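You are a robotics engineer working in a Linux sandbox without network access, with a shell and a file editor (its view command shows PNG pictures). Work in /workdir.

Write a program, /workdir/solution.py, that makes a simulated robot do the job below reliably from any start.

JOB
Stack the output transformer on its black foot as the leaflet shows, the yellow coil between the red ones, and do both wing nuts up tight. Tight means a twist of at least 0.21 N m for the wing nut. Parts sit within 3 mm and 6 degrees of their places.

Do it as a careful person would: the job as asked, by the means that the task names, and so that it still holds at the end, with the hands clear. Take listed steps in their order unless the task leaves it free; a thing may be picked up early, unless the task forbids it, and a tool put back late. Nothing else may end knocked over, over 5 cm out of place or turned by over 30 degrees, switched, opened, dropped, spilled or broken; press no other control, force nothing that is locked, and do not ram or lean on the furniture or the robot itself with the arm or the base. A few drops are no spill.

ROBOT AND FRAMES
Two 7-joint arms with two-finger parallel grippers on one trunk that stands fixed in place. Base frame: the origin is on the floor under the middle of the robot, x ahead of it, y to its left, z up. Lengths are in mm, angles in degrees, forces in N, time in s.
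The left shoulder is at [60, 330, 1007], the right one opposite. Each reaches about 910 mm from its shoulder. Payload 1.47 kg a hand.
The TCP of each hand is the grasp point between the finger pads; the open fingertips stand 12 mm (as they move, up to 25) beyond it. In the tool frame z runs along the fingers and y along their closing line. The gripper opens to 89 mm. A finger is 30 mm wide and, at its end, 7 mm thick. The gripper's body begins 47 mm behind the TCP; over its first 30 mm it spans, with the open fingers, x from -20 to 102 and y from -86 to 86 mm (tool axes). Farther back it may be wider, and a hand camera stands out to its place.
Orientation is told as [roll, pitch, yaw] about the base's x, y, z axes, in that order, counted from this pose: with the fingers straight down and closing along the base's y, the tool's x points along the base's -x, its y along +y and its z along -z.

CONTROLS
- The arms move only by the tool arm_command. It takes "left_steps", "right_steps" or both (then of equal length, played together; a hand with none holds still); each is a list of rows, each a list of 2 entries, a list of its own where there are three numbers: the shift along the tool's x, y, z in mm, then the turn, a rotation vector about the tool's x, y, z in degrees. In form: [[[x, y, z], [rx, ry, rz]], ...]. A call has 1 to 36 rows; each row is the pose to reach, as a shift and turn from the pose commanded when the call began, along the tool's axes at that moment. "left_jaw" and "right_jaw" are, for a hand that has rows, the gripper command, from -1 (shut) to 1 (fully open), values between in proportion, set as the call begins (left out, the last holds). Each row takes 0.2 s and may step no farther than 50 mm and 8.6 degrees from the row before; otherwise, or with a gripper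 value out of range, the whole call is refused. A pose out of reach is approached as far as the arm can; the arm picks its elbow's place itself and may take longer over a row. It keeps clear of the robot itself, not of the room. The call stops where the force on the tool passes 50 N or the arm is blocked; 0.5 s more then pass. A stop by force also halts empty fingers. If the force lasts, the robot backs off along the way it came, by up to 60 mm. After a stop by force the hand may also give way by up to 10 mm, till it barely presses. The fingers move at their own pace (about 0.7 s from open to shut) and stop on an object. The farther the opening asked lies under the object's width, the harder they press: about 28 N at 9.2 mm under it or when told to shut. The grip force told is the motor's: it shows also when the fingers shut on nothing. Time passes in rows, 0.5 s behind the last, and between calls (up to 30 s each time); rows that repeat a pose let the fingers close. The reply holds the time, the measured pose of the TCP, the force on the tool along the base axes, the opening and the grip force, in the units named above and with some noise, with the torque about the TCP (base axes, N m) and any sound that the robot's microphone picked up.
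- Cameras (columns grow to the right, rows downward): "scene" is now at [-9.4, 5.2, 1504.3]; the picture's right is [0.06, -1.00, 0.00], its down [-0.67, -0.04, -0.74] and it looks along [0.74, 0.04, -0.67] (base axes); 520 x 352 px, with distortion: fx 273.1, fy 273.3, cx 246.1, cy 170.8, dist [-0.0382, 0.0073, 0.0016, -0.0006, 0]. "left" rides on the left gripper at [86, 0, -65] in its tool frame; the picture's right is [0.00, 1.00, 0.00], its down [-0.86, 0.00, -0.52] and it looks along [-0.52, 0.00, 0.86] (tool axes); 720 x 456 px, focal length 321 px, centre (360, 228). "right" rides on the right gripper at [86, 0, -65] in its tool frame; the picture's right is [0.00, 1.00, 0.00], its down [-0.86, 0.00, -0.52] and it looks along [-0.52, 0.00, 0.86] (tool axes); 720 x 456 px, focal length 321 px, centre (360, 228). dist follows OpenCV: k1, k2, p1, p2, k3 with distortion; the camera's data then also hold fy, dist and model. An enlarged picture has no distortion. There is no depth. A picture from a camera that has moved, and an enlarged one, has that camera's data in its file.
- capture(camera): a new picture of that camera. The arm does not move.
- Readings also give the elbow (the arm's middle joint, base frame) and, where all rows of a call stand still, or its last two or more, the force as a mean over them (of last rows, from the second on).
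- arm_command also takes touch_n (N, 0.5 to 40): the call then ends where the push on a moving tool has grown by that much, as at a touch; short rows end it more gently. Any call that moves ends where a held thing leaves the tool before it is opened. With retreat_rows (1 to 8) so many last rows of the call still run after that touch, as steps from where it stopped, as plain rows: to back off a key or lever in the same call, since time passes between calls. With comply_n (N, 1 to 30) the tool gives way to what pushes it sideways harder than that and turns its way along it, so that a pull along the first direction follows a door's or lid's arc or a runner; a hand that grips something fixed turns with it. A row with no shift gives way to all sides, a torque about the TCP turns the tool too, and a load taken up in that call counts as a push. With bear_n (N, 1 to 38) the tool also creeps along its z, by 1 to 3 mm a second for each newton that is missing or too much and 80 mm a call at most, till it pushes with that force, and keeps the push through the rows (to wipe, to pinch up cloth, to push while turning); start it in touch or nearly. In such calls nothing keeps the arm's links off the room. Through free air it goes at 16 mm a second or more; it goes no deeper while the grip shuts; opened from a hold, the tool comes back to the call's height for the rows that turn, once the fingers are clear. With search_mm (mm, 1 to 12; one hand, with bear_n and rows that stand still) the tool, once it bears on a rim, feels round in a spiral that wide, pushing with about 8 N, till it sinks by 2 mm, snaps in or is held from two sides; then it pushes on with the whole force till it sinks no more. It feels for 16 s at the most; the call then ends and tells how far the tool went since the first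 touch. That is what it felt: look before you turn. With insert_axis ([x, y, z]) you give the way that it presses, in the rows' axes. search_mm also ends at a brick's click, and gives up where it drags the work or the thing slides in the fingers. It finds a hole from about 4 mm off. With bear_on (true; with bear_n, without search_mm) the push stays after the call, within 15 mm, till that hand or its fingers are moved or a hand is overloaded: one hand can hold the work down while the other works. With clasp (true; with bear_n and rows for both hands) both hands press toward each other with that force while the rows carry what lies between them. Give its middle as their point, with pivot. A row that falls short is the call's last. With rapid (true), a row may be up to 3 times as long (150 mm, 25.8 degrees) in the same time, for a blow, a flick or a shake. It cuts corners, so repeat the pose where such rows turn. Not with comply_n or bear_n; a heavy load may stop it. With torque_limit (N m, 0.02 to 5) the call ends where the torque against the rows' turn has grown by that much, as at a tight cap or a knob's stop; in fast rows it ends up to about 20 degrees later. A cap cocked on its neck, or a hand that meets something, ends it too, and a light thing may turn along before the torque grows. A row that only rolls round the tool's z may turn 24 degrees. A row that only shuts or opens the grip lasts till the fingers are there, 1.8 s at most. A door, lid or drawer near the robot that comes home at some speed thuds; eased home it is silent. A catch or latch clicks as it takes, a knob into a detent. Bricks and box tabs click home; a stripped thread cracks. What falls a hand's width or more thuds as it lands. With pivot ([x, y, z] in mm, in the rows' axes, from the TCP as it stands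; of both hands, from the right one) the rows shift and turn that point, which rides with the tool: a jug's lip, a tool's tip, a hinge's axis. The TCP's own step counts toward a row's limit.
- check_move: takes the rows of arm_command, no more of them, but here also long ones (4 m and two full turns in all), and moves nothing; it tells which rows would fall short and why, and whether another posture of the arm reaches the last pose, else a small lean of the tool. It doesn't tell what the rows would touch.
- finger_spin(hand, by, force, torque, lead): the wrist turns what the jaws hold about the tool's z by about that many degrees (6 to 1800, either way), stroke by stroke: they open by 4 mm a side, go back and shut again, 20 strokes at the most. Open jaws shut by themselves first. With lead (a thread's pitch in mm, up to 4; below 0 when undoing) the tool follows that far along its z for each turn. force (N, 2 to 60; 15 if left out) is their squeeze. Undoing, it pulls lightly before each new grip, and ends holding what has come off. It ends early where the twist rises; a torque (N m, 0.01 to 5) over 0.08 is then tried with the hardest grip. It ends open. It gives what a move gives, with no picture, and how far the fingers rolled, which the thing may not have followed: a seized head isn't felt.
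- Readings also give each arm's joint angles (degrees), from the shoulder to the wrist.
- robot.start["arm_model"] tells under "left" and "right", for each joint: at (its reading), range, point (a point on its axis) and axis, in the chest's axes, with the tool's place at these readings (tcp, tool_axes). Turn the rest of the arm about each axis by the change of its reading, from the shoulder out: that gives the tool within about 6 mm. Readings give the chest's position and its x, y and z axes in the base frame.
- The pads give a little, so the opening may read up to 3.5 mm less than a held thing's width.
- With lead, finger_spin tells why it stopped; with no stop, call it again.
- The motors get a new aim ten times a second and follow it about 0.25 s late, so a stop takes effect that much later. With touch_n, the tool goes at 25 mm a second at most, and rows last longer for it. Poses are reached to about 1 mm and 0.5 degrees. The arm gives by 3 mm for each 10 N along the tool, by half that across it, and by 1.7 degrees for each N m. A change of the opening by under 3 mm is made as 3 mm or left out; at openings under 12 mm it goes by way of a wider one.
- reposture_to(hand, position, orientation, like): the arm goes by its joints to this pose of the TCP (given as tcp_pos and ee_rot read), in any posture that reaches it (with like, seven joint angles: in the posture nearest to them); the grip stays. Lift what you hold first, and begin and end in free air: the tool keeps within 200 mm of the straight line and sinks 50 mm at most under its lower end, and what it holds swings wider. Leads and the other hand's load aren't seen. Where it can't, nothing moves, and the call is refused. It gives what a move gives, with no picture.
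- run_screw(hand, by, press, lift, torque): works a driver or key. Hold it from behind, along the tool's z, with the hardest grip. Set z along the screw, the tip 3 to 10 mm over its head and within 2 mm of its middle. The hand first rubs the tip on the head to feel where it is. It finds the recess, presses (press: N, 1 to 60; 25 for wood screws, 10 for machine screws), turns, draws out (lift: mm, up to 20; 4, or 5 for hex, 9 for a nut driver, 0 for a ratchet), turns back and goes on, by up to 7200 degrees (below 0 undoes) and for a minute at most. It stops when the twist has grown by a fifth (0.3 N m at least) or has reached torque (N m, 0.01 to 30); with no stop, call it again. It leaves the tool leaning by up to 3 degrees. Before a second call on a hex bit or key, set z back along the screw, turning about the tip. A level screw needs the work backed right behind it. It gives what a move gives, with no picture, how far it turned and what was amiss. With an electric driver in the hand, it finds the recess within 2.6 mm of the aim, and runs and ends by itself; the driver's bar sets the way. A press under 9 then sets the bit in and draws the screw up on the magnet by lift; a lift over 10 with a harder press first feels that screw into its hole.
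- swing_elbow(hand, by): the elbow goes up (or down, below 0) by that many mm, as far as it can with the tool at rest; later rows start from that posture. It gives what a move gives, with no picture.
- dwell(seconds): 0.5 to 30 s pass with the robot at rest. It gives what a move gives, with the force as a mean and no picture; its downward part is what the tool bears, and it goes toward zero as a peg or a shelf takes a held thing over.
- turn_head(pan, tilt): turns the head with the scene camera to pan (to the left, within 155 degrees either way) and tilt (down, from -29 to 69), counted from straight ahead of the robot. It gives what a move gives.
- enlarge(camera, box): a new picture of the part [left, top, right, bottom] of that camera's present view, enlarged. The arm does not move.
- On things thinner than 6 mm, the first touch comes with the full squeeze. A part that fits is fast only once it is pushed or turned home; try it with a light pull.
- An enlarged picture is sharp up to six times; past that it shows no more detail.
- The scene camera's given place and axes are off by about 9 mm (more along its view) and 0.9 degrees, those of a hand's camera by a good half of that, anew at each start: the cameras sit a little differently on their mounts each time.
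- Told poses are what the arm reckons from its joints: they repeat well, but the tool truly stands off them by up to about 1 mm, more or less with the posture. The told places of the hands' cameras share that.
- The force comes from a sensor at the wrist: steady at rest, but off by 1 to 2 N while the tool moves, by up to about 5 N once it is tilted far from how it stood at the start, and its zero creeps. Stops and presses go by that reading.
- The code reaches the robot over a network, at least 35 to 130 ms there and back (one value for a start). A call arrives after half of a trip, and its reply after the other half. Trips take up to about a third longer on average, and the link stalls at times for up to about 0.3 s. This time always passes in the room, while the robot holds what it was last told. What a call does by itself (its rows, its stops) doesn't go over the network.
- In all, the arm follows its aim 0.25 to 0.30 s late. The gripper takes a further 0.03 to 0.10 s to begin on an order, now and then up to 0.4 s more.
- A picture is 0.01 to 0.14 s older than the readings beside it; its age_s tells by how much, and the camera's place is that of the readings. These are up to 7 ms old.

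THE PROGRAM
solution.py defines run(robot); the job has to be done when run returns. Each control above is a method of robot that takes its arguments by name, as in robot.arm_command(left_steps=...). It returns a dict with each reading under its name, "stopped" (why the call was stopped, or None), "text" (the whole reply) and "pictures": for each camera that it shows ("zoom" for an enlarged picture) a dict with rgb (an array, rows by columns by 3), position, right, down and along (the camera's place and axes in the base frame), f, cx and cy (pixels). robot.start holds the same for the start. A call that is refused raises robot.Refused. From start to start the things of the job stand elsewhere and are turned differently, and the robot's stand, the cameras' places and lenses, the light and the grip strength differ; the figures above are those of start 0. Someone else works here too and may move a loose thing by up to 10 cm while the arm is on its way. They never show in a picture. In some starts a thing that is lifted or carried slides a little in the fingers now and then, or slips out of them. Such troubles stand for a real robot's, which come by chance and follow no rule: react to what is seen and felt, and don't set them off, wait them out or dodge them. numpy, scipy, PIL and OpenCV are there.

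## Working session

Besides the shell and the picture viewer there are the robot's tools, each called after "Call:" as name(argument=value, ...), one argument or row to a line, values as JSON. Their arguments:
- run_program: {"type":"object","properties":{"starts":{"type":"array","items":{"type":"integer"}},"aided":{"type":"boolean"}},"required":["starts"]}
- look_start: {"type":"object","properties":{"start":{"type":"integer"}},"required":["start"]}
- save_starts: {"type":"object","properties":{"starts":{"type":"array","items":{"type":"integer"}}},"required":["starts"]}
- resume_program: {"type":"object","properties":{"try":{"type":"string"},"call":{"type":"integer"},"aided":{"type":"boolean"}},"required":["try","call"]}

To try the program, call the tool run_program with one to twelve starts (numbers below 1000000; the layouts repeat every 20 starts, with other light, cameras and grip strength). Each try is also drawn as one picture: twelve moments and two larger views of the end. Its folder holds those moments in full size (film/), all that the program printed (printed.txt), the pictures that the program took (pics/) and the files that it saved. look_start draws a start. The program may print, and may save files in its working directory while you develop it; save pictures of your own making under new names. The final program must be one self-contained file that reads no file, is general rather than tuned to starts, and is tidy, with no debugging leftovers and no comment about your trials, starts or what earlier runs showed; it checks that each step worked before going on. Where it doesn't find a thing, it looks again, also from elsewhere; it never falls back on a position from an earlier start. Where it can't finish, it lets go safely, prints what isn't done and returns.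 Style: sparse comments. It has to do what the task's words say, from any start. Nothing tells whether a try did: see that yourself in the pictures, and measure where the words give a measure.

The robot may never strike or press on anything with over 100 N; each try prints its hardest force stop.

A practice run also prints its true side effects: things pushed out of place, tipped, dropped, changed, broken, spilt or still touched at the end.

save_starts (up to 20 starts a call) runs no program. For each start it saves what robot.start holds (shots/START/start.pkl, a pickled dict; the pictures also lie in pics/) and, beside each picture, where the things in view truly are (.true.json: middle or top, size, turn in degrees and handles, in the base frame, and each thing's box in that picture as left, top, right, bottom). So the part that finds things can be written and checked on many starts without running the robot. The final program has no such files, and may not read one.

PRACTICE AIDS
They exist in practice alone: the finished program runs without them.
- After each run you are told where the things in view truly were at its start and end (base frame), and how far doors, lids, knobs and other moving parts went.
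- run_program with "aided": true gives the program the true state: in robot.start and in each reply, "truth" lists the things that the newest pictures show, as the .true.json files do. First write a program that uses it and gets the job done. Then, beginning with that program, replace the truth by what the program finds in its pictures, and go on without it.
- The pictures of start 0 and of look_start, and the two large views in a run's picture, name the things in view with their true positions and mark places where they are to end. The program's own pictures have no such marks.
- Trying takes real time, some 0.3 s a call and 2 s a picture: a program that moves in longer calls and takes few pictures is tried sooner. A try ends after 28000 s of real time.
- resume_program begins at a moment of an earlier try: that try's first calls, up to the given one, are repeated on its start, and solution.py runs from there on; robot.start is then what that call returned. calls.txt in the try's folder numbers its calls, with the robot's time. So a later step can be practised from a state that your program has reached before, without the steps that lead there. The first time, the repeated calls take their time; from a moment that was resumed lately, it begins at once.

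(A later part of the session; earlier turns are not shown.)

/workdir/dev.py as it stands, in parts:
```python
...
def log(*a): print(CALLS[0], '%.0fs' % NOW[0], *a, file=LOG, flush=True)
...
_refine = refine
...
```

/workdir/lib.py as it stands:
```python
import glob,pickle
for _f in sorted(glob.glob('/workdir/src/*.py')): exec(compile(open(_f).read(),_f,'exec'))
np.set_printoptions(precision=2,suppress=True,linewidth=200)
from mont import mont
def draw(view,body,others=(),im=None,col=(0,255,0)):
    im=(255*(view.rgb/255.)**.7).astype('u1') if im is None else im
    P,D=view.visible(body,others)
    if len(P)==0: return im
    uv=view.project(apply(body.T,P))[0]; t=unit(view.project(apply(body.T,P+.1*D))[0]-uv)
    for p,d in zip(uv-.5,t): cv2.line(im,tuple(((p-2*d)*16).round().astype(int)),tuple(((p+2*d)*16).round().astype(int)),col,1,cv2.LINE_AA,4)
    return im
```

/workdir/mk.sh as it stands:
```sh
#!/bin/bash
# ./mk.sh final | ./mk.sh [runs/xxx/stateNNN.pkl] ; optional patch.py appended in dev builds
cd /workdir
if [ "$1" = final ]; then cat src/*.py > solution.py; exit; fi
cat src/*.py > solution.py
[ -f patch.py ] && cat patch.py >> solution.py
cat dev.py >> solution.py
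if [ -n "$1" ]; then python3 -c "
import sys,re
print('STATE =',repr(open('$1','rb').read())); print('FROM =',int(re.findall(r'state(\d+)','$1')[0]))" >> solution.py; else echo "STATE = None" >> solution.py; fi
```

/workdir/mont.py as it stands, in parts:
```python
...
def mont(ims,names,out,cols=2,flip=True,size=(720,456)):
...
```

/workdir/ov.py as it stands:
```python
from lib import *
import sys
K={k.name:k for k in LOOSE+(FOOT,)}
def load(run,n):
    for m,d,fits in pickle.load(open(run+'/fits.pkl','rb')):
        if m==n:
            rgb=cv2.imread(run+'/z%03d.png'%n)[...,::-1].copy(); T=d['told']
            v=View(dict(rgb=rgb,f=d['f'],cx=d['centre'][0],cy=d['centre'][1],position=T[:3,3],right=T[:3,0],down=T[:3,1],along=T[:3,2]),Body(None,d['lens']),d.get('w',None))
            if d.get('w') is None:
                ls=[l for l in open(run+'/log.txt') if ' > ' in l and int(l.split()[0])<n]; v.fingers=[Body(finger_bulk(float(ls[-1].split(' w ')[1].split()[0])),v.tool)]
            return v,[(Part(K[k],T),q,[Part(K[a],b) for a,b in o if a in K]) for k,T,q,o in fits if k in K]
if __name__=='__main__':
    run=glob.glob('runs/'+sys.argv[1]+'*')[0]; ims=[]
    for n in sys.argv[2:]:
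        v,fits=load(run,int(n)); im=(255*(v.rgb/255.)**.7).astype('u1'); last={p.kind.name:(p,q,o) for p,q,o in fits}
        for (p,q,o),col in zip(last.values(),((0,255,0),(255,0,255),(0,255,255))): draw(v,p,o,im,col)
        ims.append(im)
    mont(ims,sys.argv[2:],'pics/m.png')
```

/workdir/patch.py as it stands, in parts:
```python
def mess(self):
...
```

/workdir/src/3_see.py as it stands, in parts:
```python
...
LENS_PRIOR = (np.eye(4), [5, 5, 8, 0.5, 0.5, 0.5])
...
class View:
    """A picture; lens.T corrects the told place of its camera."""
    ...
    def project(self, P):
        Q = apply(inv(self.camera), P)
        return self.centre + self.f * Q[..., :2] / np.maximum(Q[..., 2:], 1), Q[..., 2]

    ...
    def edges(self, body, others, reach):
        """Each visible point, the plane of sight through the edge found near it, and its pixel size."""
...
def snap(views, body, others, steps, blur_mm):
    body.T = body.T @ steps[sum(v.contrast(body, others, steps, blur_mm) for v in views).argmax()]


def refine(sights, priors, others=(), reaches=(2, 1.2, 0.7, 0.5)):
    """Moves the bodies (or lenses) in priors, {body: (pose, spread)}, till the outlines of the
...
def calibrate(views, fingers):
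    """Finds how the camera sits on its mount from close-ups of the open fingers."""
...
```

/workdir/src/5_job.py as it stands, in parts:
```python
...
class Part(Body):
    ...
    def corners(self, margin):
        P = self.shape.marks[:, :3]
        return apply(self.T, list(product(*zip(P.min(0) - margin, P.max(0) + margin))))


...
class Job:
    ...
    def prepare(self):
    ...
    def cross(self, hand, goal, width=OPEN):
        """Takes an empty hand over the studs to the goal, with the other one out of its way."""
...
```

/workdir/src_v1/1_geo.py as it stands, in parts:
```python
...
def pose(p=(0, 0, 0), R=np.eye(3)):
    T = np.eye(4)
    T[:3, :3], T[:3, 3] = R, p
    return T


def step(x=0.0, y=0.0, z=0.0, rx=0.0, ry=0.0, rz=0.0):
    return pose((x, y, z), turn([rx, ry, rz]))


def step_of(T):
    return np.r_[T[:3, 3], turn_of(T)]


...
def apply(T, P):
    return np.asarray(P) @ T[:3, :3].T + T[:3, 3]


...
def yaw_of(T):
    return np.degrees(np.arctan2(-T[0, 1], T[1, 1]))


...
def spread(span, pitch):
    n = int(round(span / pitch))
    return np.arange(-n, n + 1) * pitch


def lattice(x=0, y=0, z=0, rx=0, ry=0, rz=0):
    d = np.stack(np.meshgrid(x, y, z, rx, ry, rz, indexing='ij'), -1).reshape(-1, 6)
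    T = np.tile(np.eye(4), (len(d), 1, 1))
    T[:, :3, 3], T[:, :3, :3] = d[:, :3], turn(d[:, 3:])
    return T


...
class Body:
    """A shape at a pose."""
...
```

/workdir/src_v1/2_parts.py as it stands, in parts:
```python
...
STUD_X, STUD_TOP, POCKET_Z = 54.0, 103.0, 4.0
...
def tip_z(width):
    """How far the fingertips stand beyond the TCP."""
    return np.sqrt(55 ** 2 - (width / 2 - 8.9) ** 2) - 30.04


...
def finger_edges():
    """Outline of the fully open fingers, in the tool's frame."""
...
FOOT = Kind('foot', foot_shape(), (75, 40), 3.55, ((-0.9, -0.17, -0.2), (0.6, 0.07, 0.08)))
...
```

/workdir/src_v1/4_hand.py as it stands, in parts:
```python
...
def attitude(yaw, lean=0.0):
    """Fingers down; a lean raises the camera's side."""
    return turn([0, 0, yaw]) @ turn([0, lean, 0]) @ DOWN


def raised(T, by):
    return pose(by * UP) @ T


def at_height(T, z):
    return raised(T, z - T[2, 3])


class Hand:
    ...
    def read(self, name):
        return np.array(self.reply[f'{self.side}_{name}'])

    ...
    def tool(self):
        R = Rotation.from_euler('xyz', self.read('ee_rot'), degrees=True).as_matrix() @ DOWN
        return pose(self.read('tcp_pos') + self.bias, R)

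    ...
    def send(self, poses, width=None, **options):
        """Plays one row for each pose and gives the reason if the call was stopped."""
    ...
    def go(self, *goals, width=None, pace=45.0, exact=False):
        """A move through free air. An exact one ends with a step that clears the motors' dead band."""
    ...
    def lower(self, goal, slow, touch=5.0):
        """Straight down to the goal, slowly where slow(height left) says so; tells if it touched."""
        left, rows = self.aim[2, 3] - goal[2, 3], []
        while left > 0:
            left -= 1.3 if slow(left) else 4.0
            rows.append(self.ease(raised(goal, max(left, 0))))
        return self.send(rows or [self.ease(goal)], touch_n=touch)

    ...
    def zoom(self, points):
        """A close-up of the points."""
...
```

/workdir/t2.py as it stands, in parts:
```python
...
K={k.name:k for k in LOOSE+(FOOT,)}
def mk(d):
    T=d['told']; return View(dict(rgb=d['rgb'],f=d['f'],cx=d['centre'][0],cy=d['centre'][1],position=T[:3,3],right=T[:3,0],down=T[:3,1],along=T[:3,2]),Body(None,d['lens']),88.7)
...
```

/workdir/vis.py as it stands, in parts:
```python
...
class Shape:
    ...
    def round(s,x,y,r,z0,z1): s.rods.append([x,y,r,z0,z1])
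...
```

```bash
cd /workdir && python3 ov.py 021_start3 16 89 && grep -E "fit (foot|-)" runs/019_start*/log.txt | awk '{print $1,$(NF-4),$(NF-1)}' | awk -F'[/ ]' '{k=$2; if(c[k]++<6) s[k]=s[k]" "$(NF-1)":"$NF} END{for(k in s)print k,s[k]}'
```

```text
019_start10  865.7:1.00 865.9:1.00 865.0:0.99 865.2:1.00
019_start2  1005.8:1.00 756.0:0.61 995.5:1.00 756.0:0.74 756.0:0.63 756.0:0.54
019_start3  992.4:1.00 757.1:0.86 996.3:1.00 756.3:0.65 756.4:0.86 756.4:0.73
019_start5  998.6:1.00 756.8:0.82 996.6:1.00 756.8:0.77 756.8:0.87 756.7:0.87
019_start6  1007.2:1.00 760.4:0.79 1000.2:1.00 759.0:0.72 759.1:0.71 759.1:0.74
019_start7  1003.9:1.00 757.1:0.77 997.1:1.00 756.4:0.71 756.3:0.61 756.3:0.58
019_start8  987.3:1.00 752.2:0.51 992.0:1.00 755.1:0.66 755.1:0.51 755.1:0.49
```

View /workdir/pics/m.png

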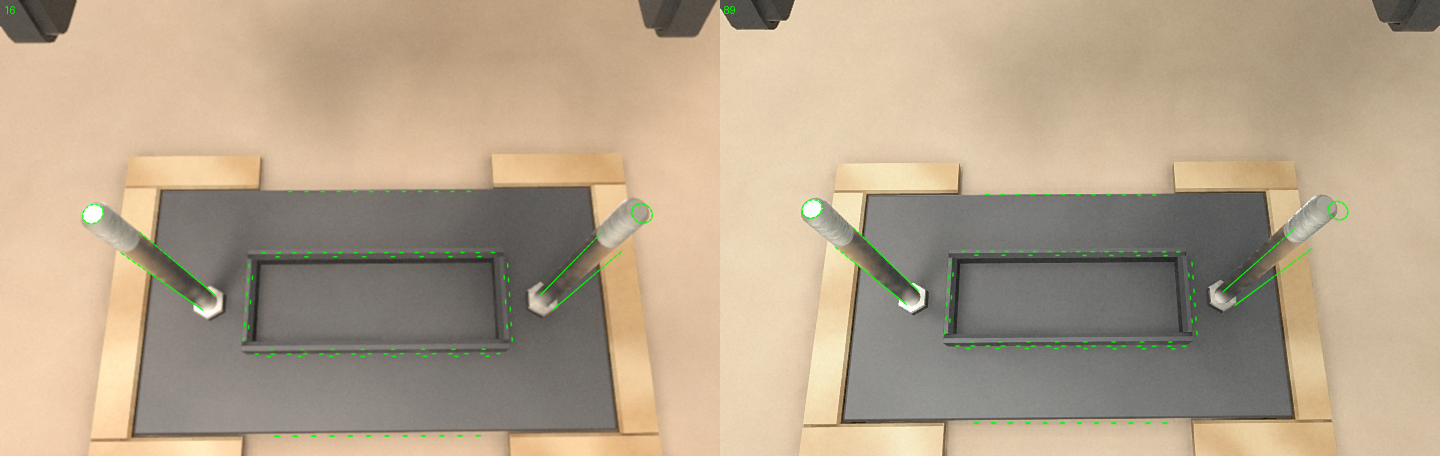

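```bash
cd /workdir && grep -B2 -E "z016|z089" runs/021_start3/log.txt | cut -c1-150; cat > t3.py <<'E'
from ov import *
import json
run='runs/021_start3'
for n in (16,89):
    v,f=load(run,n); print(n,'tool',v.tool[:3,3],'f',v.f,'lens',step_of(v.lens.T))
    foot=f[0][0]; T0=foot.T
    for dz in (0,-3,-6,-9):
        foot.T=raised(T0,dz); snap([v],foot,[foot],lattice(spread(5,1),spread(5,1)),.8)
        q=refine([(v,foot)],{foot:(foot.T,[5,5,5,.01,.01,3])},[foot],(3,2,1.2,.7,.5)); print('  ',dz,foot.T[:3,3],'%.2f'%q)
for f in sorted(glob.glob(run+'/pics/0[01]*.json'))[:14]:
    d=json.load(open(f)); print(f[-16:],d.get('age_s'),np.round(d['position'],1),d['f'])
E
python3 t3.py
```

```text
14 32s    > r 4 {'right_jaw': 1.0} [565.2, -370.0, 986.4] [-0.4, 0.2, 171.3] F [-0.1, 0.1, 0.2] Tz 0.0 w 89.0 
15 33s    > l 5 {'left_jaw': 1.0} [666.4, -49.8, 909.7] [-0.4, 9.9, 180.0] F [-0.5, -0.9, -0.2] Tz 0.01 w 89.0 
16 33s      fit foot [696.5 -48.9 757.6 y89.7 t0.0] 0.54 z016
--
87 138s    > l 5 {'left_jaw': 1.0} [566.2, 269.8, 988.3] [0.2, 0.1, -164.0] F [-0.1, -0.3, 0.3] Tz 0.0 w 89.0 
88 140s    > r 9 {'right_jaw': 1.0} [667.1, -48.6, 910.4] [0.0, 9.9, 179.5] F [0.3, 0.0, -0.2] Tz 0.0 w 89.0 
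89 140s      fit foot [696.5 -49.3 755.5 y89.4 t0.0] 0.55 z089
16 tool [665.08 -49.53 908.45] f 704.7 lens [-6.38  2.07 -5.47 -0.14  0.08  0.5 ]
   0 [695.56 -49.5  756.71] 0.57
   -3 [695.56 -49.52 756.69] 0.58
   -6 [695.69 -50.28 754.15] 0.49
   -9 [695.44 -49.99 747.96] 0.50
89 tool [666.91 -48.36 910.44] f 639.3 lens [ 2.79 -1.03  6.59 -0.1  -0.28 -0.13]
   0 [695.93 -49.96 753.76] 0.41
   -3 [695.06 -50.34 752.79] 0.67
   -6 [695.04 -51.44 750.18] 0.59
   -9 [695.1  -50.36 745.93] 0.63
cs/000_left.json 0.055 [ 201.6  514.9 1098.8] 321.0
s/000_right.json 0.023 [ 474.4 -281.9 1062. ] 321.0
s/000_scene.json 0.036 [ -14.6    1.1 1495.5] 230.7
cs/006_zoom.json 0.039 [ 703.6  158.4 1085.4] 1100.7
cs/007_zoom.json 0.042 [ 703.6  158.4 1085.4] 1100.7
cs/008_left.json 0.023 [ 703.6  158.4 1085.4] 321.0
cs/009_zoom.json 0.025 [ 703.6  158.4 1085.4] 1060.3
cs/013_zoom.json 0.04 [ 716.4 -249.6 1089.8] 1100.7
cs/014_zoom.json 0.039 [ 716.4 -249.6 1089.8] 1100.7
s/015_right.json 0.053 [ 716.5 -249.6 1089.7] 321.0
cs/019_zoom.json 0.041 [738.7 -50.2 987.2] 704.7
```

```bash
cd /workdir && cat > t3.py <<'E'
from ov import *
import json
def free(run,n):
    v,f=load(run,n); L0=v.lens.T.copy(); f0=v.f; foot=f[0][0]; res=[]
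    for k in (1,.98,1.02):
      best=(0,)
      for dz in (-6,-3,0,3,6):
        v.f=f0*k; v.lens.T=L0@step(z=dz); foot.T=step(696,-50,757,rz=90); snap([v],foot,[foot],lattice(spread(5,1),spread(5,1)),.8)
        v.lens.T=inv(v.told)@step(696,-50,757,rz=90)@inv(foot.T)@v.camera; foot.T=step(696,-50,757,rz=90)
        q=refine([(v,foot)],{v.lens:(v.lens.T,[9,9,9,2,2,2])},[foot],(3,2,2,1.2,.7,.5))
        if q>best[0]: best=(q,step_of(v.lens.T))
      res.append(best)
    print(run[5:],n,'lens',step_of(L0),'q %.2f'%f[0][1],'| free',res[0][1],['%.2f'%r[0] for r in res])
for run in sorted(glob.glob('runs/021*')+glob.glob('runs/019_start[2-8]')):
    L=open(run+'/log.txt').read().split('\n')
    ns=[int(l.split()[0]) for l in L if 'fit foot' in l]
    k=[n for n in ns if n>12]
    free(run,k[0])
    if '021' in run: free(run,k[1])
E
python3 t3.py
```

```text
019_start2 17 lens [ 0.25 -2.29  1.32 -0.1   0.25  0.35] q 0.74 | free [-0.16 -2.66  0.23 -0.1   0.3   0.39] ['0.67', '0.64', '0.65']
019_start3 17 lens [-6.03  2.33 -5.69  0.02 -0.04  0.54] q 0.65 | free [-4.57  2.76 -5.74 -0.   -0.23  0.57] ['0.64', '0.63', '0.71']
019_start5 17 lens [ 1.81 -3.91  6.37  0.08  0.11  0.12] q 0.77 | free [ 1.75 -2.87  6.54  0.08  0.09  0.2 ] ['0.70', '0.63', '0.70']
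019_start6 25 lens [-0.7  -2.28 -4.25 -0.05 -0.42  0.11] q 0.72 | free [-0.28 -3.06 -2.49 -0.07 -0.55 -0.  ] ['0.65', '0.64', '0.68']
019_start7 17 lens [ 3.37 -2.72  2.44  0.2   0.07  0.29] q 0.71 | free [ 4.34 -1.38  2.23  0.21 -0.1   0.72] ['0.64', '0.60', '0.64']
019_start8 17 lens [ 1.56  5.37 -0.98  0.55  0.23 -0.24] q 0.66 | free [ 1.08  5.46 -2.68  0.67  0.16 -0.12] ['0.59', '0.54', '0.60']
021_start10 16 lens [ 5.31  0.96 -2.46  0.42  0.33 -0.11] q 0.75 | free [ 3.25  1.4  -3.47  0.45  0.38 -0.26] ['0.71', '0.68', '0.68']
021_start10 89 lens [-3.71 -2.64 -7.02  0.02  0.21 -0.41] q 0.78 | free [-2.27 -2.58 -7.17  0.02  0.1  -0.05] ['0.72', '0.65', '0.71']
021_start3 16 lens [-6.38  2.07 -5.47 -0.14  0.08  0.5 ] q 0.54 | free [-4.86  2.34 -5.88  0.   -0.21  0.5 ] ['0.67', '0.64', '0.73']
021_start3 89 lens [ 2.79 -1.03  6.59 -0.1  -0.28 -0.13] q 0.55 | free [ 2.38 -0.93  2.17 -0.27 -0.27 -0.11] ['0.70', '0.61', '0.69']
021_start9 16 lens [ 0.52  0.3  10.78  0.07  0.37  0.12] q 0.71 | free [-0.56 -1.02 13.25  0.22  0.6   0.28] ['0.62', '0.55', '0.60']
021_start9 79 lens [ 4.71  2.19 -2.07  0.1   0.28 -0.17] q 0.68 | free [ 4.46  1.55 -1.44  0.15  0.35 -0.02] ['0.59', '0.57', '0.63']
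```

```bash
cd /workdir && cat > t3.py <<'E'
from t2 import *
import json
def pic(f):
    d=json.load(open(f[:-4]+'.json')); d['rgb']=cv2.imread(f)[...,::-1].copy(); return d
run='runs/021_start3'
X=pickle.load(open(run+'/mess.pkl','rb')); lens=Body(None,X[-1]['views'][1]['lens'])
FV=[View(pic(run+'/pics/%03d_zoom.png'%n),lens) for n in (13,14)]; fing=Body(finger_edges(),FV[0].tool)
L0=lens.T.copy()
print('cal',calibrate(FV,fing),step_of(lens.T))
ims=[draw(v,fing) for v in FV]
tr={6:(649,-221,757,0),8:(777,-271,765,-106),9:(769,-408,757,11),10:(686,-395,757,-8)}
for k in (1,.98,1.02,1.04):
    lens.T=L0@step(z=-4); S=[];pri={lens:(L0,[9,9,9,2,2,2])}
    for i,(x,y,z,a) in tr.items():
        b=Body(K[X[i]['kind']].shape,step(x,y,z,rz=a)); pri[b]=(b.T,[2,2,.2,.1,.1,.01 if i==6 else 3])
        for d in X[i]['views'][1:]:
            v=mk(d); v.lens=lens; v.f*=k; S.append((v,b))
    q=refine(S,pri,(),(5,4,3,3,2,2,1.5,1,.7,.5)); print(k,'%.2f'%q,step_of(lens.T),[b.T[:3,3].round(1) for b in list(pri)[1:]])
    if k==1: ims+=[draw(v,fing) for v in FV]
mont(ims,'abcd','pics/m.png')
E
python3 t3.py
```

```text
cal 1.0 [ 2.36 -1.09  6.61 -0.14 -0.09 -0.18]
1 0.84 [ 3.16  0.93  2.75 -0.5  -0.24 -0.51] [array([ 646.5, -221.4,  757. ]), array([ 774. , -270.8,  765. ]), array([ 766.2, -407.9,  756.8]), array([ 683. , -395.4,  757.2])]
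0.98 0.52 [ 4.17 -1.83  5.26 -0.61 -0.27 -0.36] [array([ 648.3, -223.9,  757.1]), array([ 775.4, -273.3,  764.9]), array([ 766.6, -408.2,  757. ]), array([ 685.8, -394.6,  757. ])]
1.02 0.85 [ 3.37  0.78 -1.11 -0.52 -0.3  -0.52] [array([ 646.5, -221.4,  757. ]), array([ 774. , -270.8,  764.9]), array([ 766.2, -407.9,  756.9]), array([ 683. , -395.4,  757.3])]
1.04 0.83 [ 3.4   1.26 -5.32 -0.39 -0.31 -0.49] [array([ 646.5, -221.4,  757. ]), array([ 774.1, -270.7,  764.9]), array([ 766.2, -407.8,  756.9]), array([ 683. , -395.4,  757.3])]
```

View /workdir/pics/m.png

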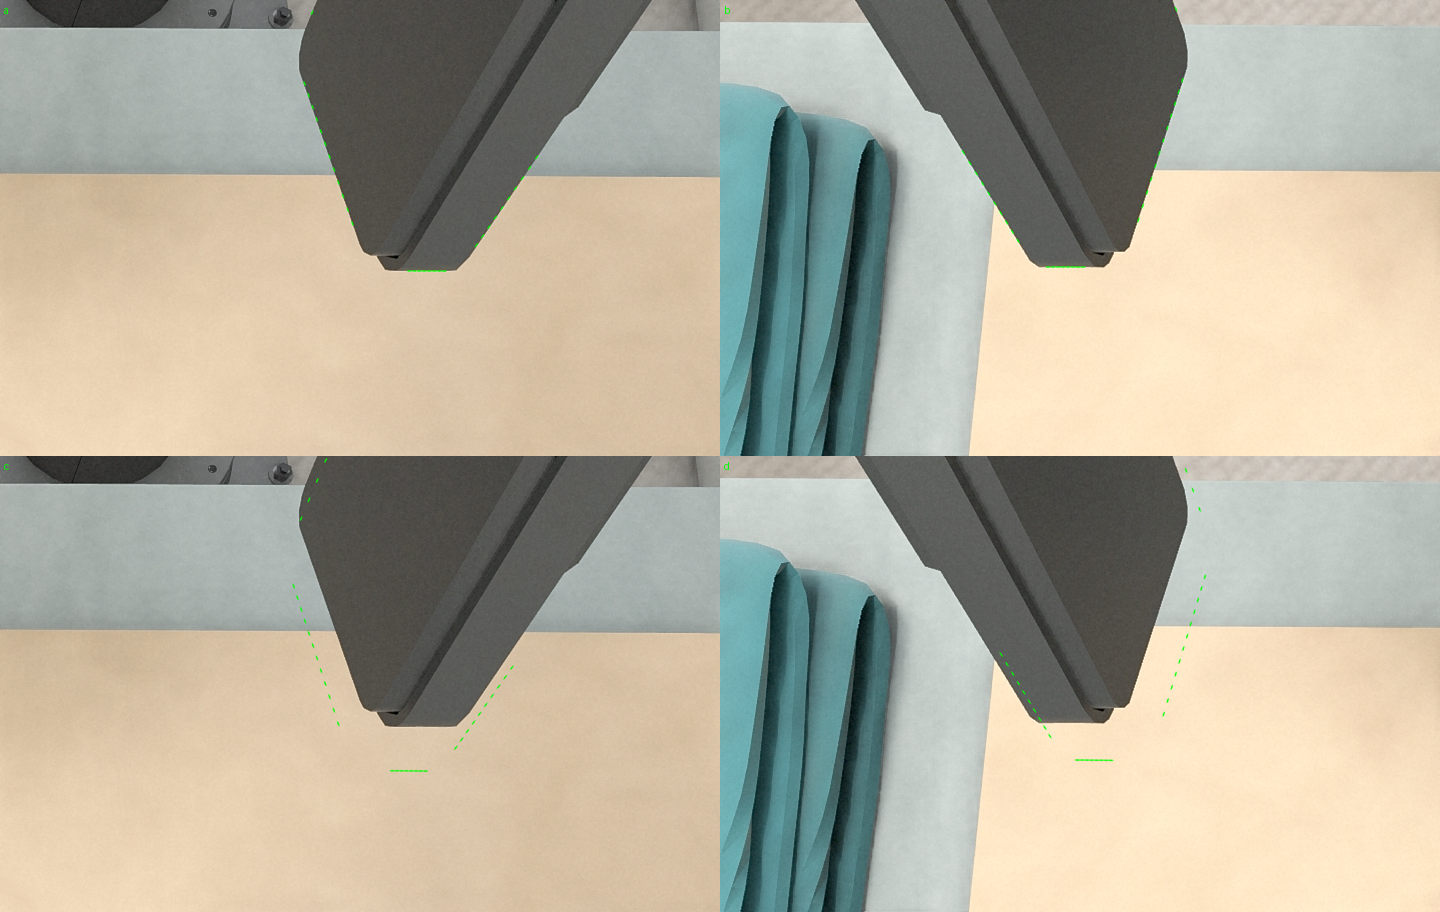

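```bash
cd /workdir && cp patch.py patch_mess.py && cat > patch.py <<'E'


def probe(self):
    import pickle
    self.prepare()
    data = []
    for hand in self.hands:
        out = []
        views = list(hand.finger_sights)
        for h, yaw, lean, y in ((50, 90, 10, 30), (25, 90, 0, 25), (110, 90, 15, 60), (50, 90 + 50 * hand.sign, 0, 20)):
            above = apply(self.foot.T, (0, y, STUD_TOP + h))
            self.cross(hand, pose(above, attitude(yaw_of(self.foot.T) + yaw, lean)))
            hand.send([hand.aim] * 3)
            v = hand.zoom(self.foot.corners(12)); views.append((v, None))
            foot = Part(FOOT, self.foot.T); best = (0,)
            for dz in (-6, -3, 0, 3, 6):
                foot.T = raised(self.foot.T, dz); snap([v], foot, [foot], lattice(spread(5, 1), spread(5, 1)), .8)
                q = _refine([(v, foot)], {foot: (foot.T, [5, 5, 5, .01, .01, 3])}, [foot], (3, 2, 1.2, .7, .5))
                if q > best[0]: best = (q, foot.T[:3, 3].round(1))
            out.append('%.2f %s' % best)
        T = self.board @ step(hand.sign * 60, 100, 30); T = pose(T[:3, 3], attitude(180))
        self.cross(hand, T, 16)
        hand.lower(at_height(T, self.floor + 15), lambda left: left < 18, 3)
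        hand.send([hand.aim] * 3)
        print(hand.side, out, 'touch %.1f' % (hand.tool[2, 3] - tip_z(hand.width)), hand.read('contact_force')[2], step_of(hand.lens.T))
        hand.go(raised(hand.aim, 40))
        data.append([dict(rgb=v.rgb, f=v.f, centre=v.centre, told=v.told, lens=v.lens.T) for v, _ in views])
    pickle.dump(data, open('probe.pkl', 'wb'))
Job.work = probe
E
./mk.sh
```

```text
(no output)
```

Call:
run_program(
  starts=[3,9,8],
)

```text
start 3: the program ran to its end; ended at 79 s after 48 calls; force stops 0; side effects: none; picture: runs/022_start3/film.png
truly, at the start (base frame, mm): three-legged iron core middle [756.0, 170.0, 782.0], turned -90.0 degrees; red coil middle [706.0, 305.0, 763.0], turned -90.0 degrees; yellow coil middle [788.0, 305.0, 763.0], turned -90.0 degrees; red coil middle [624.0, 305.0, 763.0], turned -90.0 degrees; iron bar middle [656.0, 170.0, 771.0], turned -90.0 degrees; steel clamp channel middle [711.0, -260.0, 768.0], turned -90.0 degrees; terminal strip middle [781.0, -260.0, 770.0], turned -90.0 degrees; white collar middle [641.0, -230.0, 764.0], turned -90.0 degrees; white collar middle [641.0, -290.0, 764.0], turned -90.0 degrees; wing nut middle [691.0, -410.0, 766.0], turned -20.0 degrees; wing nut middle [771.0, -410.0, 766.0], turned 10.0 degrees; transformer foot middle [696.0, -50.0, 808.0], turned -90.0 degrees; transformer board middle [686.0, -50.0, 758.0], turned -90.0 degrees; folded teal t-shirt middle [707.0, -633.0, 774.0], turned -89.0 degrees; folded teal t-shirt middle [713.0, -628.0, 754.0], turned -91.0 degrees
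truly, at the end (base frame, mm): three-legged iron core middle [756.0, 170.0, 782.0], turned -90.0 degrees; red coil middle [706.0, 305.0, 763.0], turned -90.0 degrees; yellow coil middle [788.0, 305.0, 763.0], turned -90.0 degrees; red coil middle [624.0, 305.0, 763.0], turned -90.0 degrees; iron bar middle [656.0, 170.0, 771.0], turned -90.0 degrees; steel clamp channel middle [711.0, -260.0, 768.0], turned -90.0 degrees; terminal strip middle [781.0, -260.0, 770.0], turned -90.0 degrees; white collar middle [641.0, -230.0, 764.0], turned -90.0 degrees; transformer board middle [686.0, -50.0, 758.0], turned -90.0 degrees; transformer foot middle [696.0, -50.0, 808.0], turned -90.0 degrees; teal t-shirt middle [684.0, 491.0, 789.0], its own corners (two of the hem, then the upper outer ends) [[692.0, 398.0, 748.0], [665.0, 502.0, 747.0], [813.0, 411.0, 757.0], [624.0, 422.0, 746.0]], the middle of its top edge [716.0, 602.0, 750.0], 12% lying open
left ['0.57 [696.  -49.7 757. ]', '0.54 [696.4 -49.5 756.9]', '0.77 [696.1 -50.1 756.6]', '0.51 [696.  -49.7 753.1]'] touch 756.8 0.3 [-5.93  2.21 -5.99 -0.06  0.    0.63]
right ['0.65 [695.1 -50.3 752.4]', '0.65 [694.8 -50.5 752.3]', '0.81 [695.1 -50.5 752.4]', '0.63 [694.3 -50.7 752.2]'] touch 753.6 0.1 [ 2.31 -1.08  6.8  -0.14 -0.1  -0.19]

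start 9: the program ran to its end; ended at 74 s after 48 calls; force stops 0; side effects: none; picture: runs/022_start9/film.png
truly, at the start (base frame, mm): three-legged iron core middle [756.0, 170.0, 782.0], turned -90.0 degrees; red coil middle [706.0, 305.0, 763.0], turned -90.0 degrees; yellow coil middle [788.0, 305.0, 763.0], turned -90.0 degrees; red coil middle [624.0, 305.0, 763.0], turned -90.0 degrees; iron bar middle [656.0, 170.0, 771.0], turned -90.0 degrees; steel clamp channel middle [711.0, -260.0, 768.0], turned -90.0 degrees; terminal strip middle [781.0, -260.0, 770.0], turned -90.0 degrees; white collar middle [641.0, -230.0, 764.0], turned -90.0 degrees; white collar middle [641.0, -290.0, 764.0], turned -90.0 degrees; wing nut middle [691.0, -410.0, 766.0], turned -20.0 degrees; wing nut middle [771.0, -410.0, 766.0], turned 10.0 degrees; transformer foot middle [696.0, -50.0, 808.0], turned -90.0 degrees; transformer board middle [686.0, -50.0, 758.0], turned -90.0 degrees; teal t-shirt middle [684.0, 491.0, 789.0], its own corners (two of the hem, then the upper outer ends) [[692.0, 398.0, 748.0], [665.0, 502.0, 747.0], [813.0, 411.0, 757.0], [624.0, 422.0, 746.0]], the middle of its top edge [716.0, 602.0, 750.0], 12% lying open
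truly, at the end (base frame, mm): three-legged iron core middle [756.0, 170.0, 782.0], turned -90.0 degrees; red coil middle [706.0, 305.0, 763.0], turned -90.0 degrees; yellow coil middle [788.0, 305.0, 763.0], turned -90.0 degrees; red coil middle [624.0, 305.0, 763.0], turned -90.0 degrees; iron bar middle [656.0, 170.0, 771.0], turned -90.0 degrees; steel clamp channel middle [711.0, -260.0, 768.0], turned -90.0 degrees; terminal strip middle [781.0, -260.0, 770.0], turned -90.0 degrees; white collar middle [641.0, -230.0, 764.0], turned -90.0 degrees; transformer board middle [686.0, -50.0, 758.0], turned -90.0 degrees; transformer foot middle [696.0, -50.0, 808.0], turned -90.0 degrees; teal t-shirt middle [684.0, 491.0, 789.0], its own corners (two of the hem, then the upper outer ends) [[692.0, 398.0, 748.0], [665.0, 502.0, 747.0], [813.0, 411.0, 757.0], [624.0, 422.0, 746.0]], the middle of its top edge [716.0, 602.0, 750.0], 12% lying open
left ['0.58 [695.4 -50.7 756.7]', '0.66 [695.5 -50.3 756.8]', '0.71 [695.  -50.5 756.1]', '0.54 [694.7 -51.1 756.2]'] touch 757.0 0.1 [ 0.8   0.13 10.84 -0.04  0.23  0.15]
right ['0.46 [695.1 -49.5 756.9]', '0.52 [695.4 -50.1 757.2]', '0.62 [694.8 -49.3 756.5]', '0.50 [695.1 -50.  760.4]'] touch 757.9 0.3 [ 5.19  1.92 -1.91 -0.05  0.07 -0.12]

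start 8: the program ran to its end; ended at 81 s after 48 calls; force stops 0; side effects: none; picture: runs/022_start8/film.png
truly, at the start (base frame, mm): three-legged iron core middle [756.0, 170.0, 782.0], turned -90.0 degrees; red coil middle [706.0, 305.0, 763.0], turned -90.0 degrees; yellow coil middle [788.0, 305.0, 763.0], turned -90.0 degrees; red coil middle [624.0, 305.0, 763.0], turned -90.0 degrees; iron bar middle [656.0, 170.0, 771.0], turned -90.0 degrees; steel clamp channel middle [711.0, -260.0, 768.0], turned -90.0 degrees; terminal strip middle [781.0, -260.0, 770.0], turned -90.0 degrees; white collar middle [641.0, -230.0, 764.0], turned -90.0 degrees; white collar middle [641.0, -290.0, 764.0], turned -90.0 degrees; wing nut middle [691.0, -410.0, 766.0], turned -20.0 degrees; wing nut middle [771.0, -410.0, 766.0], turned 10.0 degrees
truly, at the end (base frame, mm): three-legged iron core middle [756.0, 170.0, 782.0], turned -90.0 degrees; red coil middle [706.0, 305.0, 763.0], turned -90.0 degrees; yellow coil middle [788.0, 305.0, 763.0], turned -90.0 degrees; red coil middle [624.0, 305.0, 763.0], turned -90.0 degrees; iron bar middle [656.0, 170.0, 771.0], turned -90.0 degrees; steel clamp channel middle [711.0, -260.0, 768.0], turned -90.0 degrees; terminal strip middle [781.0, -260.0, 770.0], turned -90.0 degrees; white collar middle [641.0, -230.0, 764.0], turned -90.0 degrees; transformer board middle [686.0, -50.0, 758.0], turned -90.0 degrees; transformer foot middle [696.0, -50.0, 808.0], turned -90.0 degrees; teal t-shirt middle [684.0, 491.0, 789.0], its own corners (two of the hem, then the upper outer ends) [[692.0, 398.0, 748.0], [665.0, 502.0, 747.0], [813.0, 411.0, 757.0], [624.0, 422.0, 746.0]], the middle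 of its top edge [716.0, 602.0, 750.0], 12% lying open
left ['0.48 [695.  -50.4 756. ]', '0.43 [696.6 -49.1 759.9]', '0.58 [693.4 -48.9 756.2]', '0.48 [694.3 -51.4 756.4]'] touch 757.0 -0.1 [ 1.7   4.6  -0.65  0.06  0.17 -0.16]
right ['0.57 [697.2 -50.9 758.7]', '0.51 [697.4 -51.1 757.8]', '0.72 [697.6 -50.4 758.7]', '0.57 [697.6 -52.1 760. ]'] touch 757.5 0.7 [ 0.64  6.29  3.19 -0.17  0.21  0.06]
```

```bash
cd /workdir; cat > t3.py <<'E'
from t2 import *
ims=[]
def misses(v,b):
    P,planes,pix,st=v.edges(b,[b],.5); Q=apply(inv(v.camera)@b.T,P); m=(Q*planes).sum(1); uv=v.project(apply(b.T,P))[0]
    im=(255*(v.rgb/255.)**.6).astype('u1')
    for p,mm,s,px in zip(uv,m,st,pix): cv2.circle(im,tuple(p.astype(int)),1,(0,0,255) if s<.12 else (0,255,0) if abs(mm)<max(.22,.6*px) else (255,0,0),-1)
    return im
for run in sorted(glob.glob('runs/022*')):
    for side,D in zip('LR',pickle.load(open(run+'/probe.pkl','rb'))):
        V=[mk(d) for d in D]; o=''
        for pair in ((2,5),(4,5),(2,3,4,5)):
            lens=Body(None,D[0]['lens'])
            for v in V: v.lens=lens
            for v in V[:2]: v.fingers=[]
            fing=Body(finger_edges(),V[0].tool); foot=Part(FOOT,step(697,-51,757,rz=90.5)); vs=[V[i] for i in pair]
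            snap(vs,foot,[foot],lattice(spread(6,1),spread(6,1),spread(8,1)),.8)
            refine([(v,foot) for v in vs]+[(v,fing) for v in V[:2]],{foot:(foot.T,[3,3,3,.01,.01,3]),lens:LENS_PRIOR},[foot],(2,2,1.2,.7,.5))
            q=refine([(v,foot) for v in vs],{foot:(foot.T,[.01]*6)},[foot],(.5,))
            o+=' %s %.2f %s'%(foot.T[:3,3].round(1),q,step_of(lens.T)[3:])
        print(run[-1],side,o)
        if side=='R' and run[-1] in '38': ims+=[misses(V[2],foot),misses(V[5],foot)]
mont(ims,'abcd','pics/m.png')
E
python3 t3.py
```

```text
3 L  [696.2 -49.6 753.9] 0.50 [-0.01  0.09  0.62] [696.3 -49.8 756.4] 0.64 [ 0.02 -0.19  0.67] [696.3 -49.4 756.8] 0.56 [ 0.01 -0.25  0.67]
3 R  [694.5 -50.2 752.2] 0.59 [-0.36 -0.22 -0.17] [694.6 -50.4 752.2] 0.72 [-0.29 -0.21 -0.16] [694.6 -50.3 752.2] 0.66 [-0.28 -0.21 -0.18]
8 L  [695.3 -50.8 756.5] 0.45 [ 0.43  0.43 -0.21] [694.9 -51.1 755.4] 0.57 [ 0.48  0.39 -0.2 ] [695.7 -50.6 756.5] 0.46 [ 0.67  0.3  -0.18]
8 R  [697.6 -49.6 755.2] 0.42 [-0.11  0.25  0.05] [696.6 -50.9 757.2] 0.64 [-0.47  0.51  0.  ] [696.6 -51.3 757.3] 0.64 [-0.49  0.67 -0.02]
9 L  [695.1 -50.9 756.5] 0.49 [-0.17  0.47  0.1 ] [695.1 -50.8 756.4] 0.63 [0.01 0.42 0.11] [695.3 -50.7 756.5] 0.47 [0.07 0.36 0.13]
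9 R  [694.9 -49.7 757.1] 0.45 [-0.09  0.23 -0.16] [695.  -47.9 752. ] 0.41 [ 0.01 -0.07 -0.09] [695.2 -49.9 757.1] 0.47 [ 0.06  0.37 -0.19]
```

View /workdir/pics/m.png

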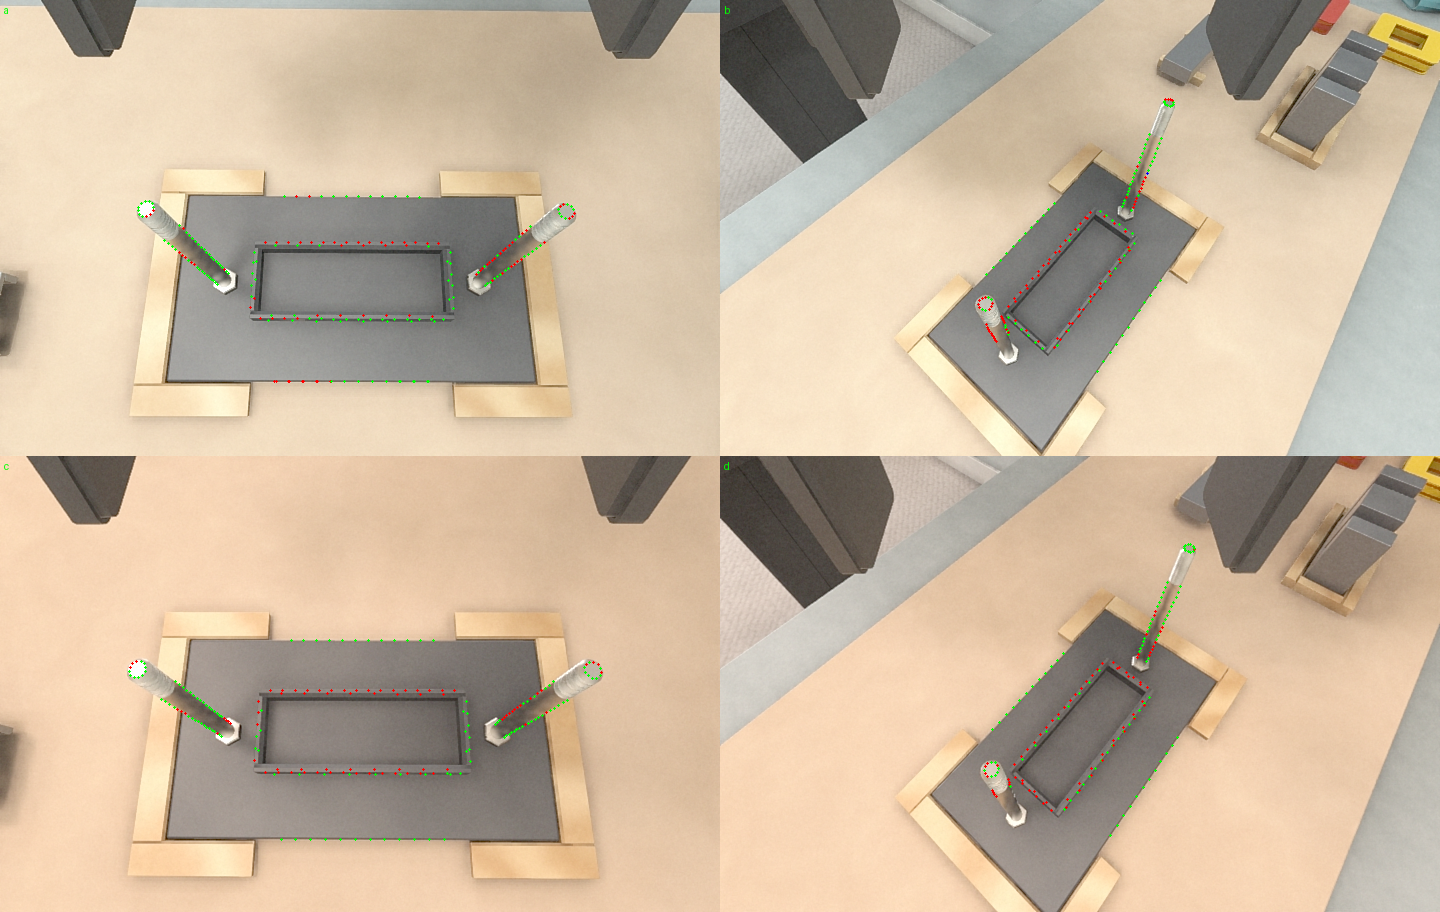

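```bash
cd /workdir && cat > t3.py <<'E'
from t2 import *
for run in sorted(glob.glob('runs/022*')):
    for side,D in zip('LR',pickle.load(open(run+'/probe.pkl','rb'))):
        V=[mk(d) for d in D]; o=''
        for pair in ((2,5),(4,5),(2,4,5)):
            lens=Body(None,D[0]['lens'])
            for v in V: v.lens=lens
            for v in V[:2]: v.fingers=[]
            fing=Body(finger_edges(),V[0].tool); vs=[V[i] for i in pair]; R=[]
            for dz in spread(7.5,2.5):
                lens.T=D[0]['lens']; foot=Part(FOOT,step(697,-51,757+dz,rz=90.5))
                snap(vs,foot,[foot],lattice(spread(6,1),spread(6,1),rz=spread(1,1)),1.0)
                refine([(v,foot) for v in vs]+[(v,fing) for v in V[:2]],{foot:(foot.T,[3,3,3,.01,.01,3]),lens:LENS_PRIOR},[foot],(2,2,1.2,.7,.5))
                q=refine([(v,foot) for v in vs],{foot:(foot.T,[.01]*6)},[foot],(.5,)); R.append((q,foot.T[:3,3].round(1)))
            R.sort(key=lambda r:-r[0]); alt=[r for r in R if abs(r[1][2]-R[0][1][2])>1.5]
            o+=' | %s %.2f (%.2f)'%(R[0][1],R[0][0],alt[0][0])
        print(run[-1],side,o)
E
time python3 t3.py
```

```text
3 L  | [696.3 -49.4 756.8] 0.56 (0.48) | [696.4 -49.7 756.5] 0.65 (0.51) | [696.2 -49.4 756.9] 0.60 (0.48)
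3 R  | [694.6 -50.2 752.2] 0.59 (0.47) | [694.5 -50.4 752.4] 0.73 (0.55) | [694.7 -50.  752.4] 0.69 (0.32)
8 L  | [695.2 -50.9 756.4] 0.49 (0.40) | [695.5 -50.8 756.9] 0.57 (0.42) | [695.6 -50.7 756.7] 0.53 (0.40)
8 R  | [696.5 -51.4 757.5] 0.61 (0.47) | [696.6 -51.2 757.4] 0.66 (0.65) | [696.8 -51.1 758.2] 0.67 (0.46)
9 L  | [695.  -50.9 756.5] 0.49 (0.47) | [695.1 -50.8 756.4] 0.64 (0.52) | [695.3 -50.8 756.6] 0.53 (0.50)
9 R  | [695.3 -50.  760.2] 0.49 (0.44) | [694.9 -49.9 757.1] 0.57 (0.48) | [695.1 -49.8 757.3] 0.52 (0.48)
real	0m14.364s
user	0m14.220s
sys	0m0.097s
```

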